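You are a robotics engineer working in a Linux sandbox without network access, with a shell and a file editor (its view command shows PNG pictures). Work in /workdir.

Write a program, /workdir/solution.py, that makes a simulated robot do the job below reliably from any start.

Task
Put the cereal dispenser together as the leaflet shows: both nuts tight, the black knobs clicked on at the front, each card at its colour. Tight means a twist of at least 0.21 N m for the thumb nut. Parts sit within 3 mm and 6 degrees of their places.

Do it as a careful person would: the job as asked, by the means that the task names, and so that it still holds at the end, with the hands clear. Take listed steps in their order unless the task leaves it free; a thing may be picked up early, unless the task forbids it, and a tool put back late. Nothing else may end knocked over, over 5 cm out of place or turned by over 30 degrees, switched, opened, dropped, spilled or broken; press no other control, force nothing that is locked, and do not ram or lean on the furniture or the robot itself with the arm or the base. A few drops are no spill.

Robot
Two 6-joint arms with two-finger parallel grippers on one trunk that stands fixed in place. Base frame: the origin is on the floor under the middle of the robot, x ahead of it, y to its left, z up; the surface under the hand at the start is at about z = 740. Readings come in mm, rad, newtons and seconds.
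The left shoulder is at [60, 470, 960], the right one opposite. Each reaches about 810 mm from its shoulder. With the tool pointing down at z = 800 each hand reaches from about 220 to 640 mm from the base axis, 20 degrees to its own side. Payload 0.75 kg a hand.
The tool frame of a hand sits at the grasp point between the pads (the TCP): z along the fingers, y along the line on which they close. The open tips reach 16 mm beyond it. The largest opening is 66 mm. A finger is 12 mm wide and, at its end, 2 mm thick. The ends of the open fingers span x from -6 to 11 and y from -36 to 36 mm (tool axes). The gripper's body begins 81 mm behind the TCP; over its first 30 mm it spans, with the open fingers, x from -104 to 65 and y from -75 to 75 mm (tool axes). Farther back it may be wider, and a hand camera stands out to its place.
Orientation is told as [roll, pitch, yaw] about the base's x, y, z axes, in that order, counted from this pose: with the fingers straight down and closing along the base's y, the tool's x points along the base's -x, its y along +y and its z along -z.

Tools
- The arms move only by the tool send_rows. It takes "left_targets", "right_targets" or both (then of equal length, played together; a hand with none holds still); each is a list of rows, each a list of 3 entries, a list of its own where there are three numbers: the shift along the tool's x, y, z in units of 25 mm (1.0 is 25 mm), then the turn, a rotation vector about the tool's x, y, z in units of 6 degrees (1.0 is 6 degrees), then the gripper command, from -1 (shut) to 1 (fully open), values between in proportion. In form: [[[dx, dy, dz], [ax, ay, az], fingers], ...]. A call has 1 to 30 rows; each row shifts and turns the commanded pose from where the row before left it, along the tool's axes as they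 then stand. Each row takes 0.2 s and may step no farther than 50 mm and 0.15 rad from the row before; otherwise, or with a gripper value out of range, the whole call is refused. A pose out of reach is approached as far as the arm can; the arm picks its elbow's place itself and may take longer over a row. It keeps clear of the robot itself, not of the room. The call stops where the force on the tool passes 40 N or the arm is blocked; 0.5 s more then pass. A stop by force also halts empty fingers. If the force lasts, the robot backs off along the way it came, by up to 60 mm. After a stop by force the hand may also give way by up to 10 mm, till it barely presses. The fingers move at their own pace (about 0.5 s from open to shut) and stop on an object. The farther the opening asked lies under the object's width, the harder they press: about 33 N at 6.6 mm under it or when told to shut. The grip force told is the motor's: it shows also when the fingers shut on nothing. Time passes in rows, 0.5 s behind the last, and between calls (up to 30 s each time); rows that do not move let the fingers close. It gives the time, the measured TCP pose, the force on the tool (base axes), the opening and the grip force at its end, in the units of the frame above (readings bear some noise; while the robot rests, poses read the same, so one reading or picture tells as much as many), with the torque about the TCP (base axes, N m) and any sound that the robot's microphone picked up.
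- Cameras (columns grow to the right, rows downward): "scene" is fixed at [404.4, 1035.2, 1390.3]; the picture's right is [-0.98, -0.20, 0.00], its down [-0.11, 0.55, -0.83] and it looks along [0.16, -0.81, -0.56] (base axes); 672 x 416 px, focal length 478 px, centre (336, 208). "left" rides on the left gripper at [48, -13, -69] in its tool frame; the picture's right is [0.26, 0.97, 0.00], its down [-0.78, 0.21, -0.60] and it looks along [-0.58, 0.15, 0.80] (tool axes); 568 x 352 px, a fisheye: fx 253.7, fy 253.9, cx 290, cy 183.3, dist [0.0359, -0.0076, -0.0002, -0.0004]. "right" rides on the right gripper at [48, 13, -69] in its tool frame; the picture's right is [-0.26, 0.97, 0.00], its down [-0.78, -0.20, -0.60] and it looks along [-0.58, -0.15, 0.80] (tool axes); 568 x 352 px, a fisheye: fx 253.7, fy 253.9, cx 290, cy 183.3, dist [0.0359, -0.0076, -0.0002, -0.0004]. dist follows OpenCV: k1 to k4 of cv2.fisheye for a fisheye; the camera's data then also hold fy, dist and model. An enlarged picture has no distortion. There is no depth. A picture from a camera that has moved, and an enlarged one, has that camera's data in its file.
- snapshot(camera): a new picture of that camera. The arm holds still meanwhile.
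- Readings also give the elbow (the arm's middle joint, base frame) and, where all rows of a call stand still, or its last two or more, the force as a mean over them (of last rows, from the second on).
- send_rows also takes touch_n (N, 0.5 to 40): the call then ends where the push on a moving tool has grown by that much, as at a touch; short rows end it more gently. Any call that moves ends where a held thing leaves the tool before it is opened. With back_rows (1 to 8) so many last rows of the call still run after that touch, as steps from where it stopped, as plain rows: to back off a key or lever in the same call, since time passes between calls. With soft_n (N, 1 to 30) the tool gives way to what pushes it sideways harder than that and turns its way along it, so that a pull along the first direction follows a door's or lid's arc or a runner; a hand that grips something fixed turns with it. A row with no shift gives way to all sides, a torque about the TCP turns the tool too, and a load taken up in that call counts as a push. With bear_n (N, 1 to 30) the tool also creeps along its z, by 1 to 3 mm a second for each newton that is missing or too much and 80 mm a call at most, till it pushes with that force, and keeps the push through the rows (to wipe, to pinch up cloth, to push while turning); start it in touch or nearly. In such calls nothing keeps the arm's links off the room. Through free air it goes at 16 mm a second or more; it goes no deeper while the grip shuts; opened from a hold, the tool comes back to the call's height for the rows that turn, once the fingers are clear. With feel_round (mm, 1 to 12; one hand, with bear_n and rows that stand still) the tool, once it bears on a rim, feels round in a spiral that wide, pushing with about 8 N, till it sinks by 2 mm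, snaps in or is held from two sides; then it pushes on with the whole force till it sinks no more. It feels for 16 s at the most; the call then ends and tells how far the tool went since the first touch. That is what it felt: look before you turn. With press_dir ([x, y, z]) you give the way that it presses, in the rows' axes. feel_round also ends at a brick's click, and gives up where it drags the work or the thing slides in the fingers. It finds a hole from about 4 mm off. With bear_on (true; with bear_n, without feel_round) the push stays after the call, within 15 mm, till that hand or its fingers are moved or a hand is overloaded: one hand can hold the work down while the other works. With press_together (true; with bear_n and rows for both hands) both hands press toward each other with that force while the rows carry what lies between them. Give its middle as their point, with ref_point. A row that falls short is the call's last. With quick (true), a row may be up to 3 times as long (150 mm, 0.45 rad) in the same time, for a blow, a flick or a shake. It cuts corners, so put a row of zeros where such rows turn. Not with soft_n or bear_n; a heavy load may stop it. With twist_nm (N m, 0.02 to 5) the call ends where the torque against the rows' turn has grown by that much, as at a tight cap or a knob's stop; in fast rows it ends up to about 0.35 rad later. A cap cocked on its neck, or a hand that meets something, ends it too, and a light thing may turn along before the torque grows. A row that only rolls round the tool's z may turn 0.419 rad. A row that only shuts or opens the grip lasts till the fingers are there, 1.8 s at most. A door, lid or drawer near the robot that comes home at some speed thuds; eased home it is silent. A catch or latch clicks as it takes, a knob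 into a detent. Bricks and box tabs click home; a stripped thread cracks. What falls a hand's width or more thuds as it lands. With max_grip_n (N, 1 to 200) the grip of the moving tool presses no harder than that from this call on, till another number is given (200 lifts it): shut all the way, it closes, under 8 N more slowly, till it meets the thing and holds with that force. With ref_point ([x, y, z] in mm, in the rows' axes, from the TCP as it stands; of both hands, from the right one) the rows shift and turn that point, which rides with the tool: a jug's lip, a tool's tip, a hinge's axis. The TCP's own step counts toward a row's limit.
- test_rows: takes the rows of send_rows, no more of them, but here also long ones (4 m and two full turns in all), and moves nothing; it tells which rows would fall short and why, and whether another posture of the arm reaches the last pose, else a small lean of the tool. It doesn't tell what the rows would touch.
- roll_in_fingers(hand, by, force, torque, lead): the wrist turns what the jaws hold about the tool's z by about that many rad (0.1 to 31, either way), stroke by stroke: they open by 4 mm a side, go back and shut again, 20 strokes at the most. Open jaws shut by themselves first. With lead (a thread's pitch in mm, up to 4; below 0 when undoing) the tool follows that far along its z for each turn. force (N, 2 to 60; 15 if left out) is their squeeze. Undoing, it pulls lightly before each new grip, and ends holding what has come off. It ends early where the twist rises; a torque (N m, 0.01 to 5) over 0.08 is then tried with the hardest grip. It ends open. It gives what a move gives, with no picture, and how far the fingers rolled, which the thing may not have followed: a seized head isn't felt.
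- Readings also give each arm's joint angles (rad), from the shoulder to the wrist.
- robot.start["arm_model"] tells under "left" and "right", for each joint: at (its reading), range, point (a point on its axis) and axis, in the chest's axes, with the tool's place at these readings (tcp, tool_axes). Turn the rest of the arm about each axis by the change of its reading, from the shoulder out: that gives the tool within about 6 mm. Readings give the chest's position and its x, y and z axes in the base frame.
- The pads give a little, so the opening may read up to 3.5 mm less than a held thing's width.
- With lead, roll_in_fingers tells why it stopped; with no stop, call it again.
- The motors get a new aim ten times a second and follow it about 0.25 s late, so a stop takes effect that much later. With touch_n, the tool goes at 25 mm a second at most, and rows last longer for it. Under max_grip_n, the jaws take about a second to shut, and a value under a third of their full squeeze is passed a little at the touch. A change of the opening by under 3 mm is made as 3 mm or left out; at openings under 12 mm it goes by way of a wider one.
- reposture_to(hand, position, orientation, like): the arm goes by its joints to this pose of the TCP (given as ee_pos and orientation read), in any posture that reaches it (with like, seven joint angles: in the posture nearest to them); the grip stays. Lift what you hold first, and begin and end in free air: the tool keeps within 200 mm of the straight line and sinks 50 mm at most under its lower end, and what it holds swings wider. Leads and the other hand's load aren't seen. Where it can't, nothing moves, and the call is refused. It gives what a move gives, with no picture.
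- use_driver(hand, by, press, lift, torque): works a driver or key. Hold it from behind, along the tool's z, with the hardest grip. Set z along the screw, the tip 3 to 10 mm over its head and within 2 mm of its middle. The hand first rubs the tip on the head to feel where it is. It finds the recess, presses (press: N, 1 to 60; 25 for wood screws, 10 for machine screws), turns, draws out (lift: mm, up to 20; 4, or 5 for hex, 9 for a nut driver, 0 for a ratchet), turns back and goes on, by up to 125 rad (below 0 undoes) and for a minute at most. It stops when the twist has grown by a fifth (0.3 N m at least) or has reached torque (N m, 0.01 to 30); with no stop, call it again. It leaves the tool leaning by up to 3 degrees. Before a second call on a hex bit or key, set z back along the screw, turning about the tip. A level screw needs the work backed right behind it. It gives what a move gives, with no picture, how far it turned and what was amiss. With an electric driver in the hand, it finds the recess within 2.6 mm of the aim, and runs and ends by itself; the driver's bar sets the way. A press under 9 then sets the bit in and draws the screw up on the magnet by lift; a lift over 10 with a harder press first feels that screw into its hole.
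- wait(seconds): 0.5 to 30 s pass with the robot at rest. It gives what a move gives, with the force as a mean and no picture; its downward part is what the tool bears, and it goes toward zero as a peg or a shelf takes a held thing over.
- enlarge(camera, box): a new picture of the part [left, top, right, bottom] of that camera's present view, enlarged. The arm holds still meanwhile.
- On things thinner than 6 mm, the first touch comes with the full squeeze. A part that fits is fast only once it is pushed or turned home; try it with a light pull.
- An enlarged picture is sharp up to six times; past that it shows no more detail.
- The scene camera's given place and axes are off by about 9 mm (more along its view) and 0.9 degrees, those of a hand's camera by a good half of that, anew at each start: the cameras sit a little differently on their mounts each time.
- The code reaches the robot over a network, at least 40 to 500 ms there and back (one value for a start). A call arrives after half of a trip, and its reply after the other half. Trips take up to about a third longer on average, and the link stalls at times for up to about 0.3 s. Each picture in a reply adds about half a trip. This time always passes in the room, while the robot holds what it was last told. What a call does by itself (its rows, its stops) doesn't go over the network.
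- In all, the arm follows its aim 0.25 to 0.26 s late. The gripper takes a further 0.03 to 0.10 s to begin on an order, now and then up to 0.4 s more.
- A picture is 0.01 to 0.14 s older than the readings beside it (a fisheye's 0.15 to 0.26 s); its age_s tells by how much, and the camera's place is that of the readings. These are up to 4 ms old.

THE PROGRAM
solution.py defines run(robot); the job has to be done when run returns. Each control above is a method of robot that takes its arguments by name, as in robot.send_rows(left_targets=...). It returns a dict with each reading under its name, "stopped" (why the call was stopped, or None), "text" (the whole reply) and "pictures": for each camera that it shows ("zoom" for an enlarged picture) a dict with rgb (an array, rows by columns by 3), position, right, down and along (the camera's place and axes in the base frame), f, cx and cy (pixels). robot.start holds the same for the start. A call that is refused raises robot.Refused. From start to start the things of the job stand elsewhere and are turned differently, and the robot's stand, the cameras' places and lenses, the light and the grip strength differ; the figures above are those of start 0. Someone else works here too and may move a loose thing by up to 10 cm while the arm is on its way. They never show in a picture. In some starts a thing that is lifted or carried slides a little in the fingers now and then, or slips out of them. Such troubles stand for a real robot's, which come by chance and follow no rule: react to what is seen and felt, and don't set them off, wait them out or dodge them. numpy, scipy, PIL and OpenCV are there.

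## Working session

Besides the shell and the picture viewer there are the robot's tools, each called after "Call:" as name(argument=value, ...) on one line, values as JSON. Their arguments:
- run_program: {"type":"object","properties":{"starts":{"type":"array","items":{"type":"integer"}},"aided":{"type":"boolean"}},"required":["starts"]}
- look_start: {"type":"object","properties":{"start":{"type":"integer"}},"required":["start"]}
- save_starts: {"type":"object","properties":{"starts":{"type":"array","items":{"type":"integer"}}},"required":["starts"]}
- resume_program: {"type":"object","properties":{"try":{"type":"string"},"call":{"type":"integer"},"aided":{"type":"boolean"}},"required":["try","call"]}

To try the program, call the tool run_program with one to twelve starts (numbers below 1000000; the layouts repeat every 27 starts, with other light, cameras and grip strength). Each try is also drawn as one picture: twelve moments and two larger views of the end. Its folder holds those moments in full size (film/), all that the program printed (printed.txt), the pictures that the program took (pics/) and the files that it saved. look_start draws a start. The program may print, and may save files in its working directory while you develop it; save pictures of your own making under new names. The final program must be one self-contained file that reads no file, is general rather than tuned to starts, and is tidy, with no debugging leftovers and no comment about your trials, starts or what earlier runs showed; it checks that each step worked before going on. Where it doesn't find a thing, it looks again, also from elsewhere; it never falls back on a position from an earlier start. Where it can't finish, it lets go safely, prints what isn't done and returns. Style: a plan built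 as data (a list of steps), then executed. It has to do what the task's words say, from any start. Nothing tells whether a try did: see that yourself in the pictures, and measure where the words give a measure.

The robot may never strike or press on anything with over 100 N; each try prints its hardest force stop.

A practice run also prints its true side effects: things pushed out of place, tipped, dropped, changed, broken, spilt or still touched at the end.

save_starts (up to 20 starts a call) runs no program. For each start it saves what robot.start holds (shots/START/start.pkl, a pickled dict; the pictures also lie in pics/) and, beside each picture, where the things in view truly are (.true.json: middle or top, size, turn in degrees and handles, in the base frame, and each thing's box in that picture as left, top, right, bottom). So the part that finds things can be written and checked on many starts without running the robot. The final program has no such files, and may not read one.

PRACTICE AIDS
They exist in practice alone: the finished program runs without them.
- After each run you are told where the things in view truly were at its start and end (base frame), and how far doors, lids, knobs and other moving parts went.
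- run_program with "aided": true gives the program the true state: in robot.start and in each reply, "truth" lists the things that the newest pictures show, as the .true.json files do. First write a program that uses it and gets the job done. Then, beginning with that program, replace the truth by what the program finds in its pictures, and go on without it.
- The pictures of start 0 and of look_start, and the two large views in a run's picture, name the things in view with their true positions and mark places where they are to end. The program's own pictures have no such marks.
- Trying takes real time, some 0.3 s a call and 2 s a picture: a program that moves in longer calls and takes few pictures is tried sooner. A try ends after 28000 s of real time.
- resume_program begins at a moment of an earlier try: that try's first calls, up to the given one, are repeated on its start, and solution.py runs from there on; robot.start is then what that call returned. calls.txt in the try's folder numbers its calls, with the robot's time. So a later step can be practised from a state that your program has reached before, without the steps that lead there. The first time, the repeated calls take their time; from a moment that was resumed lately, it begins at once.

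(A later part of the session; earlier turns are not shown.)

```bash
cd /workdir && cat src/j_moves.py; cat dev/harness.py
```

```text
# ------------------------------------------------------------------------------------------------
# Taking and putting.
# ------------------------------------------------------------------------------------------------

SEEN = 0.33         # the match from which a thing counts as seen where it is believed to be


class Moved(Trouble):
    """A thing was not where it was believed to be, and has been found again."""


def make_sure_of(w, thing):
    """Look from elsewhere for a thing that wasn't seen, and raise Moved unless it is where it was."""
    before = thing.T
    find_again(w, thing)
    length, turn = apart(before, thing.T)
    if max(length, turn * thing.kind.shape.radius) > 8:
        raise Moved(f"the {thing.kind.name} has been moved")


def pad_pose(arm):
    return arm.T @ pose(PAD)


def approach(w, arm, thing, grip):
    """Come over the thing, make sure of where it is, come down round it and close the fingers."""
    make_room(w, arm, [arm.solve(thing.T @ grip.before)])
    over = shifted(thing.T @ grip.before, grip.lift * UP)
    travel(w, arm, over, grip.opening)
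    anchor = thing.parent if thing.kind is CARD and thing.parent else thing
    steady(w, arm, [anchor])
    if anchor.parent is None:
        w.loosen(anchor, 1.5 * ON_TABLE[0], 80 / anchor.kind.shape.radius * ON_TABLE[1])
    point = apply(thing.T, (apply(grip.pose, PAD)[0] / 2, 0, 10)) if thing.kind is STAND else thing.middle
    matches, views = observe(w, list(dict.fromkeys([anchor, thing])), point, thing.kind.shape.radius + 10, [arm, None])
    if matches[0] < SEEN:
        make_sure_of(w, anchor)
        travel(w, arm, over, grip.opening)
    elif thing.kind.shape.marks and thing.parent is None:
        T = right_way_round([w.recall(view) for view in views], thing.kind, thing.T, w.bodies([thing]))
        if apart(T, thing.T)[1] > 1:
            w.lodge(thing, T, 1, 1)
            raise Moved(f"the {thing.kind.name} stands the other way round")
    T = thing.T @ grip.before
    slide(arm, shifted(T, (grip.lift - 19) * UP), 80)
    arm.settle(shifted(T, (grip.lift - 19) * UP), 1.2, tries=2)
    slide(arm, shifted(T, 1.5 * UP), 50, learn=False)
    if arm.T[2, 3] - T[2, 3] > 5:
        arm.lower(min(7, arm.T[2, 3] - T[2, 3]))
    if arm.T[2, 3] - T[2, 3] > 6:
        raise Trouble(f"the fingers didn't get down round the {thing.kind.name}")
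    arm.settle(T, 0.8, PAD, tries=2)
    arm.grip(0)
    note("gripped", thing.kind.name, arm.side, "tilt", grip.tilt, "width", arm.width, "of", grip.width, arm.squeeze)  #dbg
    if not holding(arm, grip):
        raise Trouble(f"the fingers missed the {thing.kind.name}")


def holding(arm, grip):
    return max(0.8, grip.width - 5.5) < arm.width < grip.width + 3.5


def take(w, arm, thing, grip):
    """Take the thing and lift it out of where it is."""
    if arm.held is thing:
        return
    w.trying = thing, arm, grip
    approach(w, arm, thing, grip)
    w.trying = None
    depth = thing.seat.depth if thing.seat else 11 * (thing.kind is CARD)
    w.put(thing, arm, arm.T @ inv(grip.pose), 0.2, 0.2)
    w.loosen(thing, (1.2, 0.4, 1.2), (1.5, 2, 1.5 + apart(grip.pose, grip.before)[1] / DEG / 4), pad_pose(arm))
    arm.held, thing.grip, thing.seat = thing, grip, None
    slide(arm, shifted(arm.T, (depth + 25) * UP), 50, learn=False)
    check_hold(w, arm, [arm, None])


def check_hold(w, arm, cameras, also=(), point=None, radius=None):
    """Make sure that the thing is in the fingers, and see how it sits there."""
    thing = arm.held
    if not holding(arm, thing.grip):
        raise Trouble(f"the {thing.kind.name} has slipped out")
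    w.loosen(thing, (1.5, 0.1, 1.5), (0.7, 3.5, 0.7), pad_pose(arm))
    point, radius = (thing.middle, thing.kind.shape.radius + 5) if point is None else (point, radius)
    matches, _ = observe(w, [*also, thing], point, radius, cameras)
    note("in hand", thing.kind.name, (twist_of(thing.local @ thing.grip.pose, PAD) * [1, 1, 1, 57, 57, 57]).round(1), np.round(matches, 2))  #dbg
    slip, thing.match = twist_of(thing.local @ thing.grip.pose, PAD), matches[-1]
    if norm(slip[:3]) > 12 or norm(slip[3:]) > 12 * DEG:
        thing.grip = replace(thing.grip, pose=inv(thing.local), lift=thing.grip.lift + 10)
        raise Moved(f"the {thing.kind.name} has shifted in the fingers")
    return matches


def believe_seated(w, thing, T):
    seat = thing.seat
    w.put(thing, seat.base, T, (0.7 * seat.play, 0.7 * seat.play, 0.3), (0.4, 0.4, 40 * seat.play / thing.kind.shape.radius))


def let_go(w, arm, seat):
    """Open the fingers, believe the thing to be in the seat, and draw the hand away."""
    thing = arm.held
    narrow = thing.kind is WHEEL and seat.base      # deep in the chute or wide open, the fingers would wedge
    if narrow and offset(thing, seat)[2] < 4:
        slide(arm, holding_at(thing, seat, 5, offset(thing, seat)[:2] / 2), 25, learn=False)
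    arm.grip(arm.width + 4 if narrow else thing.grip.opening)
    arm.held = None
    if seat.base is None:
        w.rest(thing, thing.T, 1.5, 2)
    else:
        thing.seat = seat
        believe_seated(w, thing, seat.T)
    slide(arm, shifted(arm.T, thing.grip.lift * seat.T[:3, 2]), 70, learn=False)


def set_down(w, arm, spot):
    """Stand the thing in the hand on the table."""
    thing = arm.held
    make_room(w, arm, [arm.solve(spot.T @ thing.grip.pose)])
    travel(w, arm, spot.out(22) @ inv(thing.local))
    check_hold(w, arm, [arm])
    slide(arm, spot.out(6) @ inv(thing.local), 60)
    slide(arm, spot.out(-1.5) @ inv(thing.local), 25, learn=False)
    let_go(w, arm, spot)
    observe(w, [thing], thing.middle, thing.kind.shape.radius + 10, [arm, None])


def offset(thing, seat):
    """How the thing stands to its seat: a twist in the seat's axes. A wheel may stand at any turn."""
    if thing.kind is WHEEL:
        return twist_of(inv(seat.T) @ thing.T, HUB) * [1, 1, 1, 1, 0, 1]
    return twist_of(inv(seat.T) @ thing.T, np.zeros(3))


def check_fit(w, arm, seat, cameras):
    """See how the thing in the hand stands to its seat."""
    thing, stand = arm.held, w.of(STAND)[0]
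    w.loosen(stand, 0.5 * ON_TABLE[0], 0.2 * ON_TABLE[1])
    point = apply(seat.out(seat.depth), thing.kind.shape.middle * [1, 1, 0.3])
    matches = check_hold(w, arm, cameras, list(dict.fromkeys([stand, seat.base])), point, thing.kind.shape.radius + 25)
    if max(matches[:-1]) < 0.25:
        find_again(w, stand)
        raise Moved("the stand has been moved")
    note("check fit", thing.kind.name, (offset(thing, seat) * [1, 1, 1, 57, 57, 57]).round(2))  #dbg
    return offset(thing, seat)


def holding_at(thing, seat, out, aside=(0, 0)):
    """The tool's pose at which the thing in it is that far out of its seat and aside."""
    return seat.out(out) @ pose((*aside, 0)) @ inv(thing.local)


def line_up(w, arm, seat, cameras, out):
    """Hold the thing that far out of its seat, as exactly in line with it as the cameras can tell."""
    for _ in range(3):
        check_fit(w, arm, seat, cameras)
        T = holding_at(arm.held, seat, out)
        length, turn = apart(arm.T, T)
        if length < 5 and turn < 1.5 * DEG:
            break
        slide(arm, T, 40)


def sink(arm, seat):
    """Lower the thing onto its seat, and on into it if it enters. Tells how far out of its seat it ends."""
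    thing, entered = arm.held, seat.depth - min(3.5, 0.65 * seat.depth)
    for again in range(4):
        arm.lower(offset(thing, seat)[2] - entered + max(2.5, 1 + 1.5 * again))
        note("lowered", (offset(thing, seat) * [1, 1, 1, 57, 57, 57]).round(2), arm.force)  #dbg
        if offset(thing, seat)[2] < entered:
            return push_in(arm, seat, offset(thing, seat)[:2] / 2, max(0.5, seat.short - 2))
        if again and offset(thing, seat)[2] > seat.depth - 1.5:
            break
    return offset(thing, seat)[2]


def push_in(arm, seat, aside, till):
    """Move the thing straight into its seat, bit by bit, while it goes. Tells how far out of its seat it ends."""
    thing, held_up = arm.held, 0
    while held_up < 2:
        before = offset(thing, seat)[2]
        aim = max(till - 3.5, before - 7)
        slide(arm, holding_at(thing, seat, aim - 2 * held_up, aside), 25, learn=False)
        note("sink", round(aim, 1), (offset(thing, seat) * [1, 1, 1, 57, 57, 57]).round(2), arm.force)  #dbg
        if offset(thing, seat)[2] < till:
            break
        held_up = held_up + 1 if offset(thing, seat)[2] > before - 1.5 else 0
    return offset(thing, seat)[2]


def is_seated(thing, seat, short=0.0):
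    miss = offset(thing, seat)
    raised = miss[2] + 100 * abs(miss[4]) * (thing.kind is PAN)     # the pan may catch on the rim with one end
    return raised < short + min(3.0, 0.5 * seat.depth) and norm(miss[:2]) < 3.5 and norm(miss[3:5]) < 3.5 * DEG


def poise(arm, seat, spot):
    thing = arm.held
    arm.poise(holding_at(thing, seat, seat.depth, spot), thing.local[:3, 3],
              thing.kind.shape.bounds[1][:2].max() if thing.kind.period else 5)
    note("poised", spot, (offset(thing, seat) * [1, 1, 1, 57, 57, 57]).round(2))  #dbg


def fingers_fit(arm, seat, out):
    """Whether the fingers stay off what the thing in them is to sit on, when it is that far out of its seat."""
    T = inv(seat.base.T) @ holding_at(arm.held, seat, out)
    return seat.base.kind.shape.distance(apply(T, jaws_shape(2 * math.ceil(arm.held.grip.width / 2)).skin(7))).min() > 0


def peck(w, arm, seat, cameras):
    """Bring the thing down on spots ever farther round its seat, till it goes in."""
    thing = arm.held
    for k, spot in enumerate(spots(18)):
        if k % 3 == 0:
            line_up(w, arm, seat, cameras, seat.depth + 5)
            if (k and thing.match < 0.25) or not fingers_fit(arm, seat, seat.short + 2.5):
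                raise Trouble(f"the {thing.kind.name} sits badly in the fingers")
        poise(arm, seat, spot)
        if sink(arm, seat) < seat.short + min(5, 0.7 * seat.depth):
            check_fit(w, arm, seat, cameras)
            if is_seated(thing, seat, seat.short):
                return
        out = offset(thing, seat)[2]
        if out < seat.depth - 6:
            slide(arm, holding_at(thing, seat, seat.depth + 5, offset(thing, seat)[:2]), 25, learn=False)
        else:
            arm.lower(out - seat.depth - 5, learn=True)
    raise Trouble(f"the {thing.kind.name} didn't go into its place")


def bring_over(w, arm, seat):
    """Carry the thing in the hand over its seat, and have the other hand watch. Gives the cameras to look with."""
    thing = arm.held
    travel(w, arm, holding_at(thing, seat, seat.depth + 18))
    watching = watch(w, w.other(arm), seat.out(seat.depth)[:3, 3], arm.solve(seat.T @ thing.grip.pose))
    return [arm, None] + [w.other(arm)] * watching


def confirm(w, arm, thing, cameras):
    """See that the thing that was let go sits in its seat. If it doesn't, learn where it is and raise Trouble."""
    seat, stand, radius = thing.seat, w.of(STAND)[0], thing.kind.shape.radius
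    for slack in (1.5, 5.0, 5.0):
        w.put(thing, seat.base, seat.T, slack, 40 * slack / radius)
        if thing.kind is WHEEL:
            w.loosen(thing, 0, 15 * FORWARD, thing.T @ pose(HUB))
        w.loosen(stand, slack / 3 * ON_TABLE[0], slack / 8 * ON_TABLE[1])
        match = observe(w, list(dict.fromkeys([stand, seat.base, thing])), thing.middle, radius + 15 * slack, cameras)[0][-1]
        note("placed", thing.kind.name, (offset(thing, seat) * [1, 1, 1, 57, 57, 57]).round(2), round(match, 2))  #dbg
        if match >= SEEN and (thing.kind is KNOB or is_seated(thing, seat, 2.0 * (thing.kind is NUT))):
            believe_seated(w, thing, blend(seat.T, thing.T, 1.0 if thing.kind is WHEEL else 0.5))
            thing.done = True
            return
        if slack < 2:
            watch(w, arm, thing.middle)
    if match < SEEN:
        with contextlib.suppress(Trouble):
            find_again(w, thing, fallen=True)
        if thing.missing or apart(thing.T, seat.T)[0] < 3:      # it was seen seated in the hand, and lies nowhere else
            thing.seat, thing.missing, thing.done = seat, False, True
            believe_seated(w, thing, seat.T)
            return
    raise Trouble(f"the {thing.kind.name} doesn't sit in its place")


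def insert(w, arm, seat):
    """Put the thing in the hand into its seat."""
    thing = arm.held
    cameras = bring_over(w, arm, seat)
    peck(w, arm, seat, cameras)
    let_go(w, arm, seat)
    confirm(w, arm, thing, cameras)


def free_up(w, thing, keep_out=()):
    """The ways of taking the thing. If there is none, neighbours that keep the hands from it are set aside first."""
    empty_hands(w, thing)
    if not can_take(w, thing):
        near = loose_near(w, thing, 150)[:5]
        groups = (group for count in (1, 2) for group in itertools.combinations(near, count))
        group = next((group for group in groups if can_take(w, thing, group)), ())
        note("free up", thing.kind.name, [other.kind.name for other in group])  #dbg
        for other in group:
            set_aside(w, other, [*keep_out, circle(thing.middle, thing.kind.shape.radius + 70)[:, :2]])
    return holds(w, thing)


def set_aside(w, thing, keep_out, spared=()):
    """Put the thing down outside these polygons; smaller ones may have to make way. Tells whether there was a place."""
    lesser = [other for other in loose_near(w, thing, math.inf)
              if other.kind.shape.radius < thing.kind.shape.radius and other not in spared and thing.parent is None]
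    ways = holds(w, thing)
    direct = way_aside(w, thing, ways, keep_out, lesser=lesser)
    way = direct or way_aside(w, thing, easy_holds(w, thing), keep_out, lesser=lesser)
    note("aside", thing.kind.name, way and (round(way[0], 1), way[1].side, way[2].tilt, way[3].T[:2, 3].round(), [t.kind.name for t in way[4]], bool(direct)))  #dbg
    if not ways or not way:
        return False
    _, arm, grip, spot, first = way
    if first:
        for other in first:
            set_aside(w, other, [*keep_out, thing.kind.footprint(spot.T)], spared)
        return set_aside(w, thing, keep_out, [*spared, *first])
    if direct:
        take(w, arm, thing, grip)
    elif way_toward(w, thing, ways, spot):
        arm, spot = fetch(w, thing, spot)
    else:
        return False
    set_down(w, arm, spot)
    return True


def empty_hands(w, but=None):
    """Stand what the hands hold on the table."""
    for arm in w.arms:
        if arm.held not in (None, but):
            way = way_aside(w, arm.held, holds(w, arm.held))
            if not way:
                raise Trouble(f"there is no room for the {arm.held.kind.name}")
            set_down(w, arm, way[3])


def turn_up(w, thing):
    """Turn a toppled part one step toward upright, or else bring it to where that can be done."""
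    empty_hands(w)
    kind, ways = thing.kind, free_up(w, thing)
    turns, edges = righting(kind, ways), list(np.stack([w.table, np.roll(w.table, 1, 0)], 1))
    thing.kind = kind.after
    way = way_aside(w, thing, [(cost, arm, turned) for cost, arm, _, turned in turns], edges,
                    onward=righting(kind.after, easy_holds(w, thing)) if kind.after.after else None)
    thing.kind = kind
    way = way or way_aside(w, thing, ways, edges, righting(kind, easy_holds(w, thing)))
    if not way:
        raise Trouble(f"no grip serves to right the {kind.name}")
    _, arm, grip, spot, _ = way
    first = next((before for *_, before, turned in turns if turned is grip), grip)
    note("turn up", kind.name, len(ways), len(turns), round(way[0], 1), arm.side, grip.tilt, spot.T[:2, 3].round(), first is not grip)  #dbg
    take(w, arm, thing, first)
    if first is not grip:
        thing.kind, thing.grip, thing.failed = kind.after, grip, ()
        w.put(thing, arm, thing.T @ first.pose @ inv(grip.pose), 1.0, 2.0)
    set_down(w, arm, spot)


def set_upright(w, thing):
    for _ in range(8):
        if not thing.kind.after:
            return
        turn_up(w, thing)
        find_again(w, thing, fallen=True)
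    raise Trouble(f"the {thing.kind.name} keeps toppling")


def fetch(w, thing, seat):
    """Get the thing into a hand in a grip that serves the seat, by way of the table if need be."""
    for _ in range(4):
        ways = free_up(w, thing)
        if not ways:
            raise Trouble(f"the {thing.kind.name} is out of reach")
        direct = next(iter(seating_ways(w, thing, ways[:120], seat)), None)
        penalty = math.inf if (thing.parent, thing.grip) in thing.failed[-1:] else 0
        aside = None if direct and (direct[0] + penalty < 5 or thing.kind is CARD) else way_toward(w, thing, ways, seat)
        note("ways", thing.kind.name, len(ways), *[way and (round(way[0], 1), way[1].side, way[2].tilt, way[3].T[:2, 3].round()) for way in (direct, aside)])  #dbg
        if direct and (aside is None or direct[0] + penalty < aside[0] + 0.5):
            _, arm, grip, seat = direct
            take(w, arm, thing, grip)
            return arm, seat
        aside = aside or way_aside(w, thing, ways)
        if aside is None:
            break
        take(w, aside[1], thing, aside[2])
        set_down(w, aside[1], aside[3])
    raise Trouble(f"no grip on the {thing.kind.name} serves its place")
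from lib import *
import lib,io,traceback
class Counter:
    def __init__(s,robot,n0=0): s._r=robot; s.start=robot.start; s.Refused=robot.Refused; s.n=n0; s.t=0; s.truth=None
    def __getattr__(s,k):
        f=getattr(s._r,k)
        def g(**kw):
            r=f(**kw); s.n+=1; s.t=r.get('time',s.t)
            if r.get('truth'): s.truth=r['truth']
            if 'out of reach' in r['text']: note('SHORT',[l for l in r['text'].split('\n') if 'out of reach' in l])
            if r.get('stopped') or k=='roll_in_fingers' or 'ound' in r['text'].split('\n')[0]: note('CALL',k,r.get('stopped'),'|',' '.join(l for l in r['text'].split('\n') if not l.startswith(('left_','right_','chest','time')))[:300])
            if r.get('heard'): note('SOUND',k,repr(r['heard']))
            return r
        return g
KINDS={k:v for k,v in vars(lib).items() if isinstance(v,Kind)}
KINDS.update({f'TOPPLED{i}':k for i,k in enumerate(TOPPLED)})
class P(pickle.Pickler):
    def persistent_id(s,o):
        if isinstance(o,Counter): return 'robot'
        if isinstance(o,Kind): return next((k for k,v in KINDS.items() if v is o),None)
def save(w,name):
    P(open(name,'wb')).dump((w,w.robot.start))
def restore(name,robot):
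    class U(pickle.Unpickler):
        def persistent_load(s,i): return robot if i=='robot' else KINDS[i]
    w,start=U(open(name,'rb')).load(); robot.start=start
    return w
def begin(robot,resume=None,n0=0):
    c=Counter(robot,n0); lib.DEV['robot']=c; lib.DEV['log']=open('log.txt','w',buffering=1)
    if resume: return restore(resume,c)
    c.start={k:v for k,v in robot.start.items()}
    return World(c)
import re
def brief(w): return ' '.join(f'{t.kind.name[:3]}{np.r_[t.T[:3,3]-[0,0,740],yaw_of(t.T)/DEG].round().astype(int).tolist()}'.replace(' ','') for t in w.things)
def drive(robot,upto=None,frm=None,after=None):
    """frm=(run, index of the last step done)"""
    start=re.search(r'start(\d+)',os.getcwd()).group(1); first=0
    if frm:
        f=glob.glob(f'/workdir/runs/{frm[0]:03d}_start{start}*/state_{frm[1]}_*.pkl')[0]; first=frm[1]+1
        w=begin(robot,f,int(f.rsplit('_',1)[1][:-4]))
    else: w=begin(robot)
    try:
        for k,step in list(enumerate(lib.PLAN))[first:upto]:
            note('STEP',k,step.name)
            if not perform(w,step): note('FAILED',k,step.name); break
            save(w,f'state_{k}_{w.robot.n}.pkl')
            if k<2: note(brief(w))
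        else:
            if after: after(w)
    except Exception: note('ERROR',traceback.format_exc())
    note('END',brief(w))
    if w.robot.truth: final(w)
    return w
def _case(w,things,views):
    for v in views:
        a=v.camera.parent
        if a and v.fisheye:
            d=apart(v.told,a.reading@w.mounts[a.side])
            if d[0]>.4: note('CREEP',a.side,round(d[0],2),round(d[1]*57,2),v.picture.get('age_s'))
    if not os.path.exists('/workdir/dev/KEEP'): return
    V=[(dict(v.picture,rgb=cv2.imencode('.jpg',v.rgb,[cv2.IMWRITE_JPEG_QUALITY,98,cv2.IMWRITE_JPEG_SAMPLING_FACTOR,cv2.IMWRITE_JPEG_SAMPLING_FACTOR_444])[1],extra=(v.q,v.stray,v.blinds)),v.camera.parent) for v in views]
    P(open(f'case_{w.robot.n:04d}.pkl','wb')).dump((w,things,V))
lib.DEV['case']=_case
def case(f):
    class U(pickle.Unpickler):
        def persistent_load(s,i): return None if i=='robot' else KINDS[i]
    w,things,V=U(open(f,'rb')).load()
    views=[w.view(dict(p,rgb=cv2.imdecode(p['rgb'],1)),a) for p,a in V]
    for v,(p,a) in zip(views,V):
        if 'extra' in p: v.q,v.stray,v.blinds=p['extra']
        elif a:
            ms=[m for m in moves(f.split('/')[-2]) if m['side']==a.side and m['n']<=int(f[-8:-4])][-4:]
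            v.q=min(ms,key=lambda m:norm((a.links(m['q'])[0]@w.mounts[a.side])[:3,3]-v.told[:3,3]))['q']
        w.recall(v)
    return w,things,views
_send=Arm.send
def _logged(s,rows,**o):
    q0=s.q; aim=s.aim; r=_send(s,rows,**o)
    pickle.dump(dict(n=s.robot.n,side=s.side,rows=len(rows),q0=q0,q=s.q,aim=aim,goal=s.goal,way=s.way.copy(),edges=s.edges.copy(),force=s.force,torque=s.reply[s.side+'_torque'],held=s.held and s.held.kind.name,by=[f.name for f in traceback.extract_stack()[-6:-1]],stopped=r,o=o),open('moves.pkl','ab'))
    return r
Arm.send=_logged
def moves(d):
    f=open(f'/workdir/runs/{d}/moves.pkl','rb'); out=[]
    while True:
        try: out.append(pickle.load(f))
        except EOFError: return out
F=np.array([1,1,1,57,57,57])
def retry(w,fn):
    out=[]
    assert perform(w,Step('x',lambda w:out.append(fn())))
    return out[0]
def state(robot,run,k):
    start=re.search(r'start(\d+)',os.getcwd()).group(1)
    f=glob.glob(f'/workdir/runs/{run:03d}_start{start}*/state_{k}_*.pkl')[0]
    return begin(robot,f,int(f.rsplit('_',1)[1][:-4]))
def truth(w,*names): note('truth',*[(t['name'],t['centre'],t['yaw'],t['tilt'],t['foot_top_z']) for t in w.robot.truth or [] if any(n in t['name'] for n in names)])

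def final(w):
    T=[]
    for cam in ('left','right','scene'):
        w.robot.snapshot(camera=cam); T+=[t for t in w.robot.truth if not any(t['name']==u['name'] and t['centre']==u['centre'] for u in T)]
    for box in ([250,150,450,300],):
        w.robot.enlarge(camera='scene',box=box); T+=[t for t in w.robot.truth if not any(t['name']==u['name'] and t['centre']==u['centre'] for u in T)]
    st=next(t for t in T if 'stand' in t['name']); R=rz(st['yaw']*DEG)
    note('FINAL',*[f"{t['name'].split()[-1]}{((np.array(t['centre'])-[*st['centre'][:2],740])@R).round().astype(int).tolist()}{int((t['yaw']-st['yaw']+45)%90-45)}/{t['tilt']}".replace(' ','') for t in sorted(T,key=lambda t:t['name']) if t is not st])
```

```bash
cd /workdir && tail -30 runs/054_start118/log.txt | cut -c1-250; ls runs/054_start118 | grep -v jpg | head -30
```

```text
[196 346s 401w] gripped lid left tilt 0 width 22.6 of 23.6 33.0
[199 347s 405w] . see lid all 0.75 0.72 [-0.6  0.5 -1.2 -0.5  0.6  0.1] left 0.83 0.79/199 [-0.1  0.1 -0.7  0.1  0.3 -0.1] sceneZ 0.74 0.71/343 [-0.2  0.6 -0.1 -0.1 -0.1  0.1]
[199 347s 405w] in hand lid [ 0.6  0.   1.3  0.6  0.2 -0. ] [0.72]
[201 352s 410w] . see lid all 0.76 0.74 [ 0.9 -0.5 -0.8 -0.   0.1 -0.2] left 0.72 0.68/199 [0.  0.1 0.1 0.2 0.  0.3]
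[201 352s 410w] in hand lid [ 0.4  0.1  1.6  0.6  0.4 -0.3] [0.65]
[207 358s 417w] CREEP left 0.45 0.16 0.187
[207 358s 417w] . see lid all 0.73 0.70 [ 0.7 -0.9 -0.9 -0.2  0.5 -0.1] left 0.76 0.73/246 [ 0.3 -0.6 -1.   0.1  0.3 -0.1] sceneZ 0.72 0.66/409 [-0.3 -0.1 -0.1 -0.2  0.2  0. ]
[207 358s 417w] drags (1, array([428., -12., -89.]), [])
[211 365s 424w] . see stand all 0.61 0.56 [-0.1 -0.2  0.5 -0.2  0.1 -0. ] right 0.55 0.51/73 [ 0.1 -0.   0.5 -0.  -0.1  0. ] sceneZ 0.67 0.62/263 [ 0.2  0.2 -0.1 -0.   0.  -0. ]
[216 374s 431w] gripped stand right tilt 50 width 14.8 of 15.5 32.7
[216 374s 431w] drag right 14 50 [626. -58.] [ 454. -141.]
[217 376s 434w]   dragging [ 6.2 -8.8 -3.1 -0.2 -0.3 -0.8] [-5.  7.  0.] [ 24.4  18.2 -11.5] 15.1
[218 379s 436w]   dragging [  4.5 -10.9  -4.8  -0.9  -0.   -1.8] [-9. 16.  0.] [ 21.3  12.7 -11.4] 15.1
[219 381s 439w]   dragging [ 3.7 -5.2 -5.5 -0.9 -0.1 -2.2] [-12.  20.   0.] [ 23.9  13.2 -12.7] 15.1
[220 383s 442w]   dragging [ 0.4  1.9 -6.2 -0.3 -0.2 -2.1] [-12.  18.   0.] [ 22.3  14.7 -13.2] 15.1
[221 385s 445w]   dragging [-5.4  4.9 -7.  -0.5 -0.  -1.7] [-8. 14.  0.] [ 13.6   8.1 -13.1] 15.1
[222 387s 447w]   dragging [-2.8  5.2 -7.5 -0.3 -0.1 -1. ] [-5. 10.  0.] [ 17.2  16.1 -14.7] 15.1
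[223 389s 449w]   dragging [-4.2  4.2 -7.3 -0.2 -0.1 -0.7] [-2.  7.  0.] [ 14.4  18.1 -14.2] 14.8
[224 390s 451w]   dragging [-4.   4.2 -7.4 -0.4  0.2  0.1] [1. 3. 0.] [ 10.6  20.4 -13.5] 14.8
[226 393s 454w]   let go [-0.4  0.1 -0.2  0.   0.1 -0. ]
[229 396s 458w] . see stand all 0.64 0.63 [-13.6  -1.8   0.4  -0.1   0.1   5.7] sceneZ 0.64 0.64/262 [ 0.   0.2 -0.1  0.   0.   0. ] right 0.62 0.60/93 [-0.   0.3  0.8  0.  -0.1  0. ]
[229 396s 458w] dragged to [409.48 -10.44] -83.0 hand said [423.    -8.75] -88.6
[229 396s 458w] drags (-1, array([426.,   1., -92.]), [])
[229 396s 458w] SAY stand within reach no clear way was found
[231 399s 460w] drags (-1, array([426.,   1., -92.]), [])
[231 399s 460w] SAY stand within reach no clear way was found
[233 402s 462w] drags (-1, array([426.,   1., -92.]), [])
[233 402s 462w] SAY stand within reach no clear way was found
[233 402s 462w] FAILED 1 stand within reach
[233 402s 462w] END bri[436,327,0,-164] sta[409,-10,0,-83] lid[275,184,0,-30] lid[463,-547,0,38] chu[420,-245,0,166] chu[301,-413,0,157] rac[502,-398,0,-113] whe[277,75,0,-120] pan[288,-122,0,89] whe[334,-327,0,-93] lea[654,214,0,-84] hop[565,243,0,4
calls.txt
case_0048.pkl
case_0057.pkl
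case_0061.pkl
case_0067.pkl
case_0072.pkl
case_0080.pkl
case_0082.pkl
case_0088.pkl
case_0092.pkl
case_0097.pkl
case_0100.pkl
case_0105.pkl
case_0110.pkl
case_0117.pkl
case_0119.pkl
case_0125.pkl
case_0130.pkl
case_0140.pkl
case_0142.pkl
case_0148.pkl
case_0152.pkl
case_0165.pkl
case_0170.pkl
case_0186.pkl
case_0191.pkl
case_0199.pkl
case_0201.pkl
case_0207.pkl
case_0211.pkl
```

```bash
cd /workdir && cat src/g_room.py; ls runs/054_start118 | grep -v "jpg\|case"
```

```text
# ------------------------------------------------------------------------------------------------
# Clearance and travel. The room is a map of heights, so the way straight up from a clear pose is clear.
# ------------------------------------------------------------------------------------------------

LEEWAY = 55.0       # what the arms keep between them
TALLEST = 98.0      # of the loose things, any of which may have been moved unseen


class Trouble(Exception):
    """A step went wrong in a way that trying it again may mend."""


class Grid:
    """Square cells over all of the table."""
    CORNER, EXTENT = np.array([0.0, -900.0]), np.array([1080.0, 1800.0])

    def __init__(self, cell):
        self.cell, self.size = cell, np.rint(self.EXTENT / cell).astype(int)

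    def cells(self, points):
        return np.clip(np.rint((points[..., :2] - self.CORNER) / self.cell).astype(np.int32), 0, self.size - 1)

    def read(self, image, points):
        cells = self.cells(points)
        return image[..., cells[..., 0], cells[..., 1]]

    def paint(self, image, points, value):
        """Fill the points' convex hull."""
        return cv2.fillConvexPoly(image, cv2.convexHull(self.cells(points)[:, ::-1].astype(np.int32)), value)


class Room:
    GRID = Grid(3.0)

    def __init__(self, w, arm, touched=(), gone=(), alone=False):
        """The room as this arm finds it, or would without the other. Its fingers may meet the touched things."""
        self.arm, self.other = arm, []
        other = w.other(arm)
        if not alone:
            self.expect(other, other.q)
        gone = [*gone, arm.held, other.held]
        self.loose = cv2.dilate(self.heights(w.bodies(gone)), cv2.getStructuringElement(cv2.MORPH_ELLIPSE, (9, 9)))
        self.tight = cv2.dilate(self.heights(w.bodies([*gone, *touched])), np.ones((3, 3), np.uint8))

    def expect(self, other, q):
        """Also keep clear of the other arm at these joint readings."""
        self.other += other.bodies(q, other.width)
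        if other.held:
            self.other.append((other.held.kind.shape, other.tool(q) @ other.held.local))

    def heights(self, bodies):
        top = np.full(self.GRID.size, TABLE, np.float32)
        for hull in sorted((apply(T, h) for shape, T in bodies for h in shape.hulls), key=lambda h: h[:, 2].max()):
            self.GRID.paint(top, hull, float(hull[:, 2].max()))
        top[:61] = TABLE + 95       # the robot's own stand, and the arm's foot on it
        return self.GRID.paint(top, circle(self.arm.shoulder, 90), TABLE + 170)

    def above(self, heights, points):
        return float((points[:, 2] - self.GRID.read(heights, points)).min())

    def points(self, q, width):
        """Points on the fingers, on the palm and forearm, and on the load."""
        jaws, palm, _, _, forearm = self.arm.bodies(q, width)
        held = self.arm.held
        return (apply(jaws[1], jaws[0].skin(7)), np.vstack([apply(T, shape.skin(22)) for shape, T in (palm, forearm)]),
                apply(jaws[1] @ held.local, held.kind.shape.skin(14)) if held else np.zeros((0, 3)))

    def leeway(self, q, width):
        """How far the arm is from the other one, at least; up to 100."""
        fingers, rest, load = self.points(q, width)
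        points = np.vstack([fingers[::4], rest, load])
        distances = [100.0]
        for shape, T in self.other:
            near = points[norm(points - apply(T, shape.middle), axis=1) < shape.radius + 100]
            distances += [float(shape.distance(apply(inv(T), near)).min())] if len(near) else []
        return min(distances)

    def clear(self, q, width, travelling=False):
        """Whether the arm is clear of the things; when travelling, well clear, with its load."""
        fingers, rest, load = self.points(q, width)
        if travelling:
            points = np.vstack([rest, fingers[::2], load])
            return points[:, 2].min() >= TABLE + TALLEST + 10 and self.above(self.loose, points) >= 16
        return self.above(self.tight, fingers) >= 0.5 and self.above(self.loose, rest) >= 4

    def passable(self, a, b, width, leeway):
        count = 2 + int(np.abs((b - a) * [1, 1, 1, 0.5, 0.5, 0.35]).max() / 0.035)
        path = [a + (b - a) * k / (count - 1) for k in sorted(range(count), key=lambda k: (k % 4 != 2, k))]
        return all(self.clear(q, width, True) and self.leeway(q, width) >= leeway for q in path)


def rising(arm, q, height):
    """Joint readings on the way up from q; where the arm can't go straight up, the hand draws back too."""
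    path, T = [q], arm.tool(q)
    inward = unit((arm.shoulder - T[:3, 3]) * [1, 1, 0])
    for _ in range(round(height / 15)):
        for back in (0, 5, 12, 25):
            step = arm.solve(shifted(T, 15 * UP + back * inward), SPARE * (len(path) > 4))
            if step is not None and np.abs(step - path[-1]).max() < 0.5:
                break
        else:
            step = path[-1] - [0, 0.03, 0, 0, 0, 0]
        path.append(step)
        T = arm.tool(step)
    return path


def route(w, arm, goal, width, leeway=LEEWAY):
    """A clear way for the arm to the goal's joint readings: up, across and down."""
    room = Room(w, arm)
    if room.leeway(goal, width) < leeway:
        return None
    leeway = min(leeway, room.leeway(arm.q, width)) - 4
    ends = [rising(arm, q, 330) for q in (arm.q, goal)]
    lowest = [next((k for k, q in enumerate(path) if room.clear(q, width, True)), None) for path in ends]
    if None in lowest:
        return None
    home = arm.solve(parked(arm))
    for extra, detour in itertools.product((0, 2, 4, 7, 10, 14, 19), (False, True)):
        up, down = (path[:max(k, min(k + extra, extra + 2)) + 1] for path, k in zip(ends, lowest))
        across = [up[-1], down[-1]]
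        if detour:
            if extra < 7:
                continue
            across[1:1] = [np.r_[q[0], home[1:3], q[3:]] for q in across]
        if (all(room.passable(a, b, width, leeway) for a, b in zip(across, across[1:]))
                and all(room.leeway(q, width) >= leeway for q in up + down)):
            return up[1:] + across[1:-1] + down[::-1]
    return None


def parked(arm):
    return pose((300, arm.shoulder[1], 1050), aimed(0))


def move(arm, path, speed, **how):
    """Follow the path, and raise Trouble if the robot stops short."""
    if path is None:
        raise Trouble("a pose is out of reach")
    stopped = arm.follow(path, speed, **how)
    if stopped:
        raise Trouble(f"the {arm.side} arm stopped: {stopped}")


def travel(w, arm, T, opening=None, leeway=LEEWAY):
    """Take the tool to T over all things, sending the other arm out of the way if need be."""
    goal = arm.solve(T)
    if goal is None:
        raise Trouble("a pose is out of reach")
    if np.abs(goal - arm.q).max() < 0.02 and opening in (None, arm.opening):
        return
    width = max(arm.width, opening or 0)
    if arm.lost:
        room, path = Room(w, arm), rising(arm, arm.q, 330)
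        free = next((k for k, q in enumerate(path) if room.clear(q, width, True)), 4)
        move(arm, path[1:free + 3], 100, learn=False)
        arm.restate()
    path = route(w, arm, goal, width, leeway)
    other = w.other(arm)
    if path is None and apart(other.T, parked(other))[0] > 30 and apart(T, parked(arm))[0] > 1:
        travel(w, other, parked(other))
        path = route(w, arm, goal, width, leeway)
    if path is None:
        raise Trouble("no clear way was found")
    if opening is not None and opening != arm.opening and len(path) > 5 and arm.T[2, 3] < TABLE + 290:
        move(arm, path[:4], 200, learn=False)
        path = path[4:]
    move(arm, path, 150 if arm.held else 300, opening=opening)


def make_room(w, arm, path):
    """Send the other arm away if it is near where this one is to go."""
    room, other = Room(w, arm), w.other(arm)
    if any(room.leeway(q, WIDE) < LEEWAY for q in path if q is not None):
        travel(w, other, parked(other))


def slide(arm, T, speed=60.0, **how):
    """Take the tool straight to T."""
    move(arm, arm.line(arm.q, T), speed, **how)


def gazing(arm, eye, point):
    """The tool's pose at which its camera is at the eye and has the point in the clear."""
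    ray = np.asarray(point, float) - eye
    R = aimed(math.atan2(ray[1], ray[0]) + 8 * DEG * arm.sign, angle_between(ray, -UP) - 17 * DEG)
    return pose(eye - R @ arm.camera.local[:3, 3], R)
calls.txt
fail_1_233.pkl
film
film.png
log.txt
moves.pkl
pics
printed.txt
solution.py
state_0_43.pkl
```

```bash
cd /workdir && cat src/i_grips.py
```

```text
# ------------------------------------------------------------------------------------------------
# Grips and seats, and the choice of a hand and a grip that serve both to take a part and to put it.
# ------------------------------------------------------------------------------------------------

PAD = np.array([2.0, 0.0, 10.0])        # where the pads press, in the tool's frame
CENTRED = PAD * [0, 1, 1]               # the same on the axis that the wrist rolls about
QUARTERS = np.arange(4) * math.pi / 2
ALL_ROUND = np.arange(24) * math.pi / 12
TILTS = (0, 10, 20, 30, 40, 50, 60, 70, -15, -30)
SKEWS = (0, -12, 12, -24, 24)


@dataclass(eq=False)
class Grip:
    pose: np.ndarray        # the tool in the frame of the thing, once it is held
    before: np.ndarray      # the same before the fingers close; they turn a light thing to suit them
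    width: float
    opening: float
    lift: float             # how far the hand has to rise to be well over the thing
    tilt: float
    cost: float


def pinches(kind, point, yaws, width, opening, tilts=TILTS, skews=(0,), cost=0.0, pad=PAD):
    """Grips at a point of the thing, leaning in these directions, that the fingers can come down to."""
    for yaw, tilt, skew_by in itertools.product(yaws, tilts, skews):
        held, before = (pose(point - R @ pad, R) for R in (aimed(yaw + s * DEG, tilt * DEG) for s in (0, skew_by)))
        fingers = apply(before, jaws_shape(opening).skin(7))
        fingers = fingers[fingers[:, 2] < kind.shape.bounds[1][2]]
        if all(kind.shape.distance(fingers + up * UP).min() > 1 for up in (0, 10, 25, 40, 55)):
            lift = kind.shape.bounds[1][2] - fingers[:, 2].min() + 25
            yield Grip(held, before, width, opening, lift, tilt,
                       cost + (tilt / 35) ** 2 + 0.4 * (tilt < 0) + abs(skew_by) / 6)


def wall_pinches(kind, half, z, offsets, cost):
    for yaw, side, offset in itertools.product(QUARTERS, (-1, 1), offsets):
        yield from pinches(kind, rz(yaw) @ [offset, side * half, z], [yaw], 3, 24, skews=SKEWS, cost=cost + abs(offset) / 20)


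def toppled_grips(kind):
    lengthwise, crosswise, tilts = QUARTERS[::2], QUARTERS[1::2], (0, 20, 30, 40, 50, 60, -20, -30, -40, -50)
    ways = {
        ("nut", True): [((0, -3.4, 14), crosswise, 28, 44), ((0, 0, 17), lengthwise, 14.8, 30)],
        ("nut", False): [((0, 0, 9.5), ALL_ROUND, 28, 44)],
        ("knob", True): [((0, -2, 17), crosswise, 32.4, 48), ((0, 0, 20), lengthwise, 22, 38)],
        ("knob", False): [((0, 0, 12), ALL_ROUND, 32.4, 48)],
        ("chute", True): [((0, -12, 43), crosswise, 58, WIDE)],
        ("hopper", True): [(apply(kind.step, (x, -22, 89)), crosswise, 3, 24) for x in (-46.5, 46.5)],
    }[kind.name, bool(kind.period)]
    return [grip for way in ways for grip in pinches(kind, *way, tilts, SKEWS if way[2] < 5 else (0,))]


@functools.lru_cache(None)
def grips(kind):
    lengthwise, crosswise = QUARTERS[::2], QUARTERS[1::2]
    if kind.after:
        return toppled_grips(kind)
    ways = {
        STAND: [pinches(kind, (k * POST, AXIS, z), ALL_ROUND, 15.5, 48, tilts, pad=PAD * [0.5, 0, 0] - depth * UP)
                for k in (-1, 1) for z, depth, tilts in ((46, 6, (40, 50)), (62, 6, (60, 70)))],
        PAN: [pinches(kind, (0, 0, 16), lengthwise, 55, WIDE)],
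        BRIDGE: [pinches(kind, (0, 0, 9), lengthwise, 59, WIDE)],
        CARD: [pinches(kind, (0, 0, 32), lengthwise, 4, 20)],
        NUT: [pinches(kind, (0, 0, 10.5), ALL_ROUND, 28, 44, (0, 20, 40, 55), pad=CENTRED)],
        CHUTE: [pinches(kind, (0, 0, 62), crosswise, 58, WIDE), pinches(kind, (0, 0, 42), lengthwise, 58, WIDE, cost=0.5),
                wall_pinches(kind, 27.5, 76, (0, 13), 1.5),
                *[pinches(kind, rz(yaw) @ [-15, 0, 72], [yaw], 58, WIDE, (40, 50, 60, 70), cost=1.0) for yaw in QUARTERS]],
        WHEEL: [pinches(kind, (0, PADDLES, 37.5), crosswise, 24.6, 34)],
        KNOB: [pinches(kind, (0, 0, 14), ALL_ROUND, 32.4, 48, (0, 15, 30, 45, 60), pad=CENTRED)],
        HOPPER: [wall_pinches(kind, 46.5, 88, (0, -18), 0.0)],
        LID: [pinches(kind, (0, 0, 25), ALL_ROUND, 23.6, 40, pad=CENTRED)],
    }
    found = [grip for way in ways[kind] for grip in way]
    return [grip for grip in found if not (kind is CHUTE and grip.width < 5 and abs(apply(grip.pose, PAD)[0]) < 10)]


@dataclass(eq=False)
class Seat:
    base: Thing | None      # what the part sits on; None for the table
    local: np.ndarray       # where, in the frame of the base
    depth: float = 0.0      # how far out of its seat the part is when it first meets the base
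    play: float = 1.0
    short: float = 0.0      # how far from home the part may be let go, as the fingers can't follow it all the way

    @property
    def T(self):
        return self.local if self.base is None else self.base.T @ self.local

    def turned(self, turn):
        return replace(self, local=self.local @ pose(R=rz(turn)))

    def variants(self, kind):
        period = kind.period or math.pi / 6
        return [self.turned(k * period) for k in range(round(2 * math.pi / period))]

    @property
    def inward(self):
        return -self.T[:3, 2]

    def out(self, by):
        """The part's pose when it is that far out of its seat."""
        return self.T @ pose((0, 0, by))


def strain(arm, poses, room=None, opening=WIDE):
    """How awkward it is for the arm to take these poses in turn; None if it can't, or has no room at the first."""
    path = []
    for T in poses:
        path.append(arm.solve(T, SPARE))
        if path[-1] is None or np.abs(path[-1] - path[max(0, len(path) - 2)]).max() > 0.9:
            return None
    if room and not room.clear(path[0], opening):
        return None
    path = np.abs(path)
    excess = np.maximum(0, [0.95 - path[:, 2].min(), 0.6 - path[:, 4].min(), path[:, [3, 5]].max() - 2.4])
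    return float((excess ** 2).sum() / 0.12 + 0.3 * path[0, 5])


def taking(arm, T, grip, room=None):
    """The strain of taking a thing that stands at T."""
    heights = 0, -5, grip.lift / 2, grip.lift + 8
    return strain(arm, (shifted(T @ grip.before, up * UP) for up in heights), room, grip.opening)


def putting(arm, seat, grip, room=None):
    """The strain of putting a thing into its seat, and of drawing the hand away."""
    lift = max(seat.depth + 22, grip.lift)
    return strain(arm, (seat.out(by) @ grip.pose for by in (0, -6, lift / 2, lift + 8)), room, grip.opening)


def cheapest(ways):
    return sorted(ways, key=lambda way: way[0])


@contextlib.contextmanager
def supposing(thing, T):
    """Within this, the thing counts as standing at T."""
    before, thing.parent, thing.local = (thing.parent, thing.local), None, T
    try:
        yield
    finally:
        thing.parent, thing.local = before


def dislike(thing, arm, grip):
    """The cost of a hold, which is greater if one like it has failed."""
    return grip.cost + sum(1.0 * (grip.tilt == before.tilt) + 0.7 * (apart(grip.pose, before.pose)[1] < 0.6)
                           for other, before in thing.failed if other is arm)


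def each_hold(w, thing, gone=()):
    """The ways of taking the thing where it is, as (cost, arm, grip)."""
    for arm in w.arms:
        room = Room(w, arm, [thing, thing.seat and thing.seat.base], gone, True)
        for grip in grips(thing.kind):
            if (cost := taking(arm, thing.T, grip, room)) is not None:
                yield dislike(thing, arm, grip) + cost, arm, grip


def holds(w, thing):
    return [(0.0, thing.parent, thing.grip)] if thing.parent in w.arms else cheapest(each_hold(w, thing))


def easy_holds(w, thing):
    """The ways of taking the thing that might be had if it stood elsewhere."""
    return cheapest((dislike(thing, arm, grip), arm, grip) for grip in grips(thing.kind) for arm in w.arms if grip.cost < 2.2)


def can_take(w, thing, gone=()):
    return thing.parent in w.arms or any(each_hold(w, thing, gone))


def loose_near(w, thing, within):
    """The parts that stand on the table near the thing, nearest first."""
    gaps = {t: gap(t.footprint, thing.footprint) for t in w.things
            if t is not thing and t.parent is None and t.kind not in (STAND, RACK, LEAFLET)}
    return sorted((t for t in gaps if gaps[t] < within), key=gaps.get)


def seating_ways(w, thing, ways, seat):
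    """Those of these holds that also serve the seat, as (cost, arm, grip, seat), cheapest first."""
    rooms = {arm: Room(w, arm, [seat.base], [thing], True) for arm in w.arms}
    if seat.base:
        ways = [way for way in ways if abs(way[2].tilt) <= {NUT: 0, WHEEL: 50}.get(thing.kind, 90)]
    if thing.kind is KNOB and seat.base:        # the nearer hand has to hold against it from behind
        ways = [way for way in ways if way[1] is not w.nearer(seat.T[:3, 3])]
    return cheapest((cost + more, arm, grip, variant) for variant in seat.variants(thing.kind) for cost, arm, grip in ways
                    if (more := putting(arm, variant, grip, rooms[arm])) is not None)


def free_places(w, thing, keep_out, lesser):
    """Poses on the table, clear of the other things but the lesser ones, and of these polygons.

    Each row tells how roomy the place is, its x, y and yaw, and as bits which lesser things are in it."""
    grid = Grid(4.0)
    table, free = grid.paint(np.zeros(grid.size, np.uint8), w.table, 1), np.ones(grid.size, np.uint8)
    for polygon in [t.footprint for t in w.things if t not in (thing, *lesser) and t.parent not in w.arms] + list(keep_out):
        grid.paint(free, polygon, 0)
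    clearance = cv2.distanceTransform(free, cv2.DIST_L2, 3) * grid.cell * table
    taken, disc = np.zeros(grid.size, np.int32), cv2.getStructuringElement(cv2.MORPH_ELLIPSE, (9, 9))
    for k, other in enumerate(lesser):
        taken |= cv2.dilate(grid.paint(np.zeros_like(free), other.footprint, 1), disc).astype(np.int32) << k
    corners = thing.kind.footprint(np.eye(4))
    rim = np.vstack([np.linspace(a, b, 12) for a, b in zip(corners, np.roll(corners, 1, 0))])
    centres = np.mgrid[240:700:12, -680:680:12].reshape(2, -1).T
    centres = centres[grid.read(clearance, centres) > 20]
    places = []
    for yaw in ALL_ROUND:
        points = centres[:, None] + np.vstack([rim, rim / 2]) @ rz(yaw)[:2, :2].T
        room = grid.read(clearance, points).min(1)
        bits = np.bitwise_or.reduce(grid.read(taken, points), axis=1)
        places.append(np.c_[room, centres, np.full(len(room), yaw), bits][room >= 14])
    return np.vstack(places)


def hinders(w, thing, T, gone):
    """Whether the thing, standing at T, would keep the hands from a neighbour, or the built dispenser from it."""
    built = Thing(BUILT)
    built.local = on_table(*HOME) @ pose((0, AXIS, 0))
    with supposing(thing, T):
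        w.things.append(built)
        shut_in = not can_take(w, thing, [*w.of(STAND), *gone])
        w.things.remove(built)
        return shut_in or any(not can_take(w, t, gone) and can_take(w, t, [thing, *gone])
                              for t in loose_near(w, thing, 110) if t not in gone)


def way_aside(w, thing, ways, keep_out=(), onward=None, lesser=()):
    """A hold and a place on the table where the thing is easy to take: (cost, arm, grip, spot, things to move first).

    If onward holds are given, the thing has to be easy to take there in one of them."""
    room = functools.cache(lambda arm, gone: Room(w, arm, gone=[thing, *gone], alone=True))
    ways = ways[:40]
    if not ways or onward == []:
        return None
    places = free_places(w, thing, keep_out, lesser)
    costs = (norm(places[:, 1:3] - thing.T[:2, 3], axis=1) / 300 + np.maximum(0, 50 - places[:, 0]) / 15
             + np.maximum(0, 230 + thing.kind.shape.radius - places[:, 1]) / 25
             + 4.0 * np.bitwise_count(places[:, 4].astype(int)))
    for users in filter(None, (ways, onward)):
        reach = np.min([norm(places[:, 1:3] - arm.shoulder[:2], axis=1) for arm in {way[1] for way in users}], 0)
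        costs += np.maximum(0, np.abs(reach - 420) - 110) / 40
    found = []
    for k in np.argsort(costs + 1.5 * np.random.default_rng(0).random(len(costs)))[:2500]:
        spot = Seat(None, on_table(*places[k, 1:4]))
        gone = tuple(other for i, other in enumerate(lesser) if int(places[k, 4]) >> i & 1)
        there = next(((cost + more, arm, grip) for cost, arm, grip in ways
                      if (more := putting(arm, spot, grip, room(arm, gone))) is not None), None)
        if there:
            again = next((cost + more for cost, arm, grip, *_ in onward[:60]
                          if (more := taking(arm, spot.T, grip, room(arm, gone))) is not None), None) if onward else 0
            if again is not None:
                found.append((costs[k] + there[0] + again, *there[1:], spot, gone))
        if len(found) >= 50:
            break
    found = cheapest(found)
    return next((way for way in found if not hinders(w, thing, way[3].T, way[4])), found[0] if found else None)


def way_toward(w, thing, ways, seat):
    """A way aside to where the thing can be taken in a grip that serves the seat."""
    return way_aside(w, thing, ways, onward=seating_ways(w, thing, easy_holds(w, thing), seat))


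def righting(kind, ways):
    """Those holds on a toppled part with which it can be turned a step toward upright: (cost, arm, grip, grip after that)."""
    palm, found = np.vstack(palm_shape(1).hulls), []
    for cost, arm, grip in ways:
        for spin in [0] if kind.period else math.atan2(*grip.pose[1::-1, 1]) + QUARTERS[::2]:
            T = inv(pose(R=rz(spin)) @ kind.step) @ grip.pose
            if apply(T, palm)[:, 2].min() > 4 and abs(T[2, 1]) < 0.1:
                found.append((cost, arm, grip, replace(grip, pose=T, lift=kind.after.shape.middle[2] + 30)))
    return found
```

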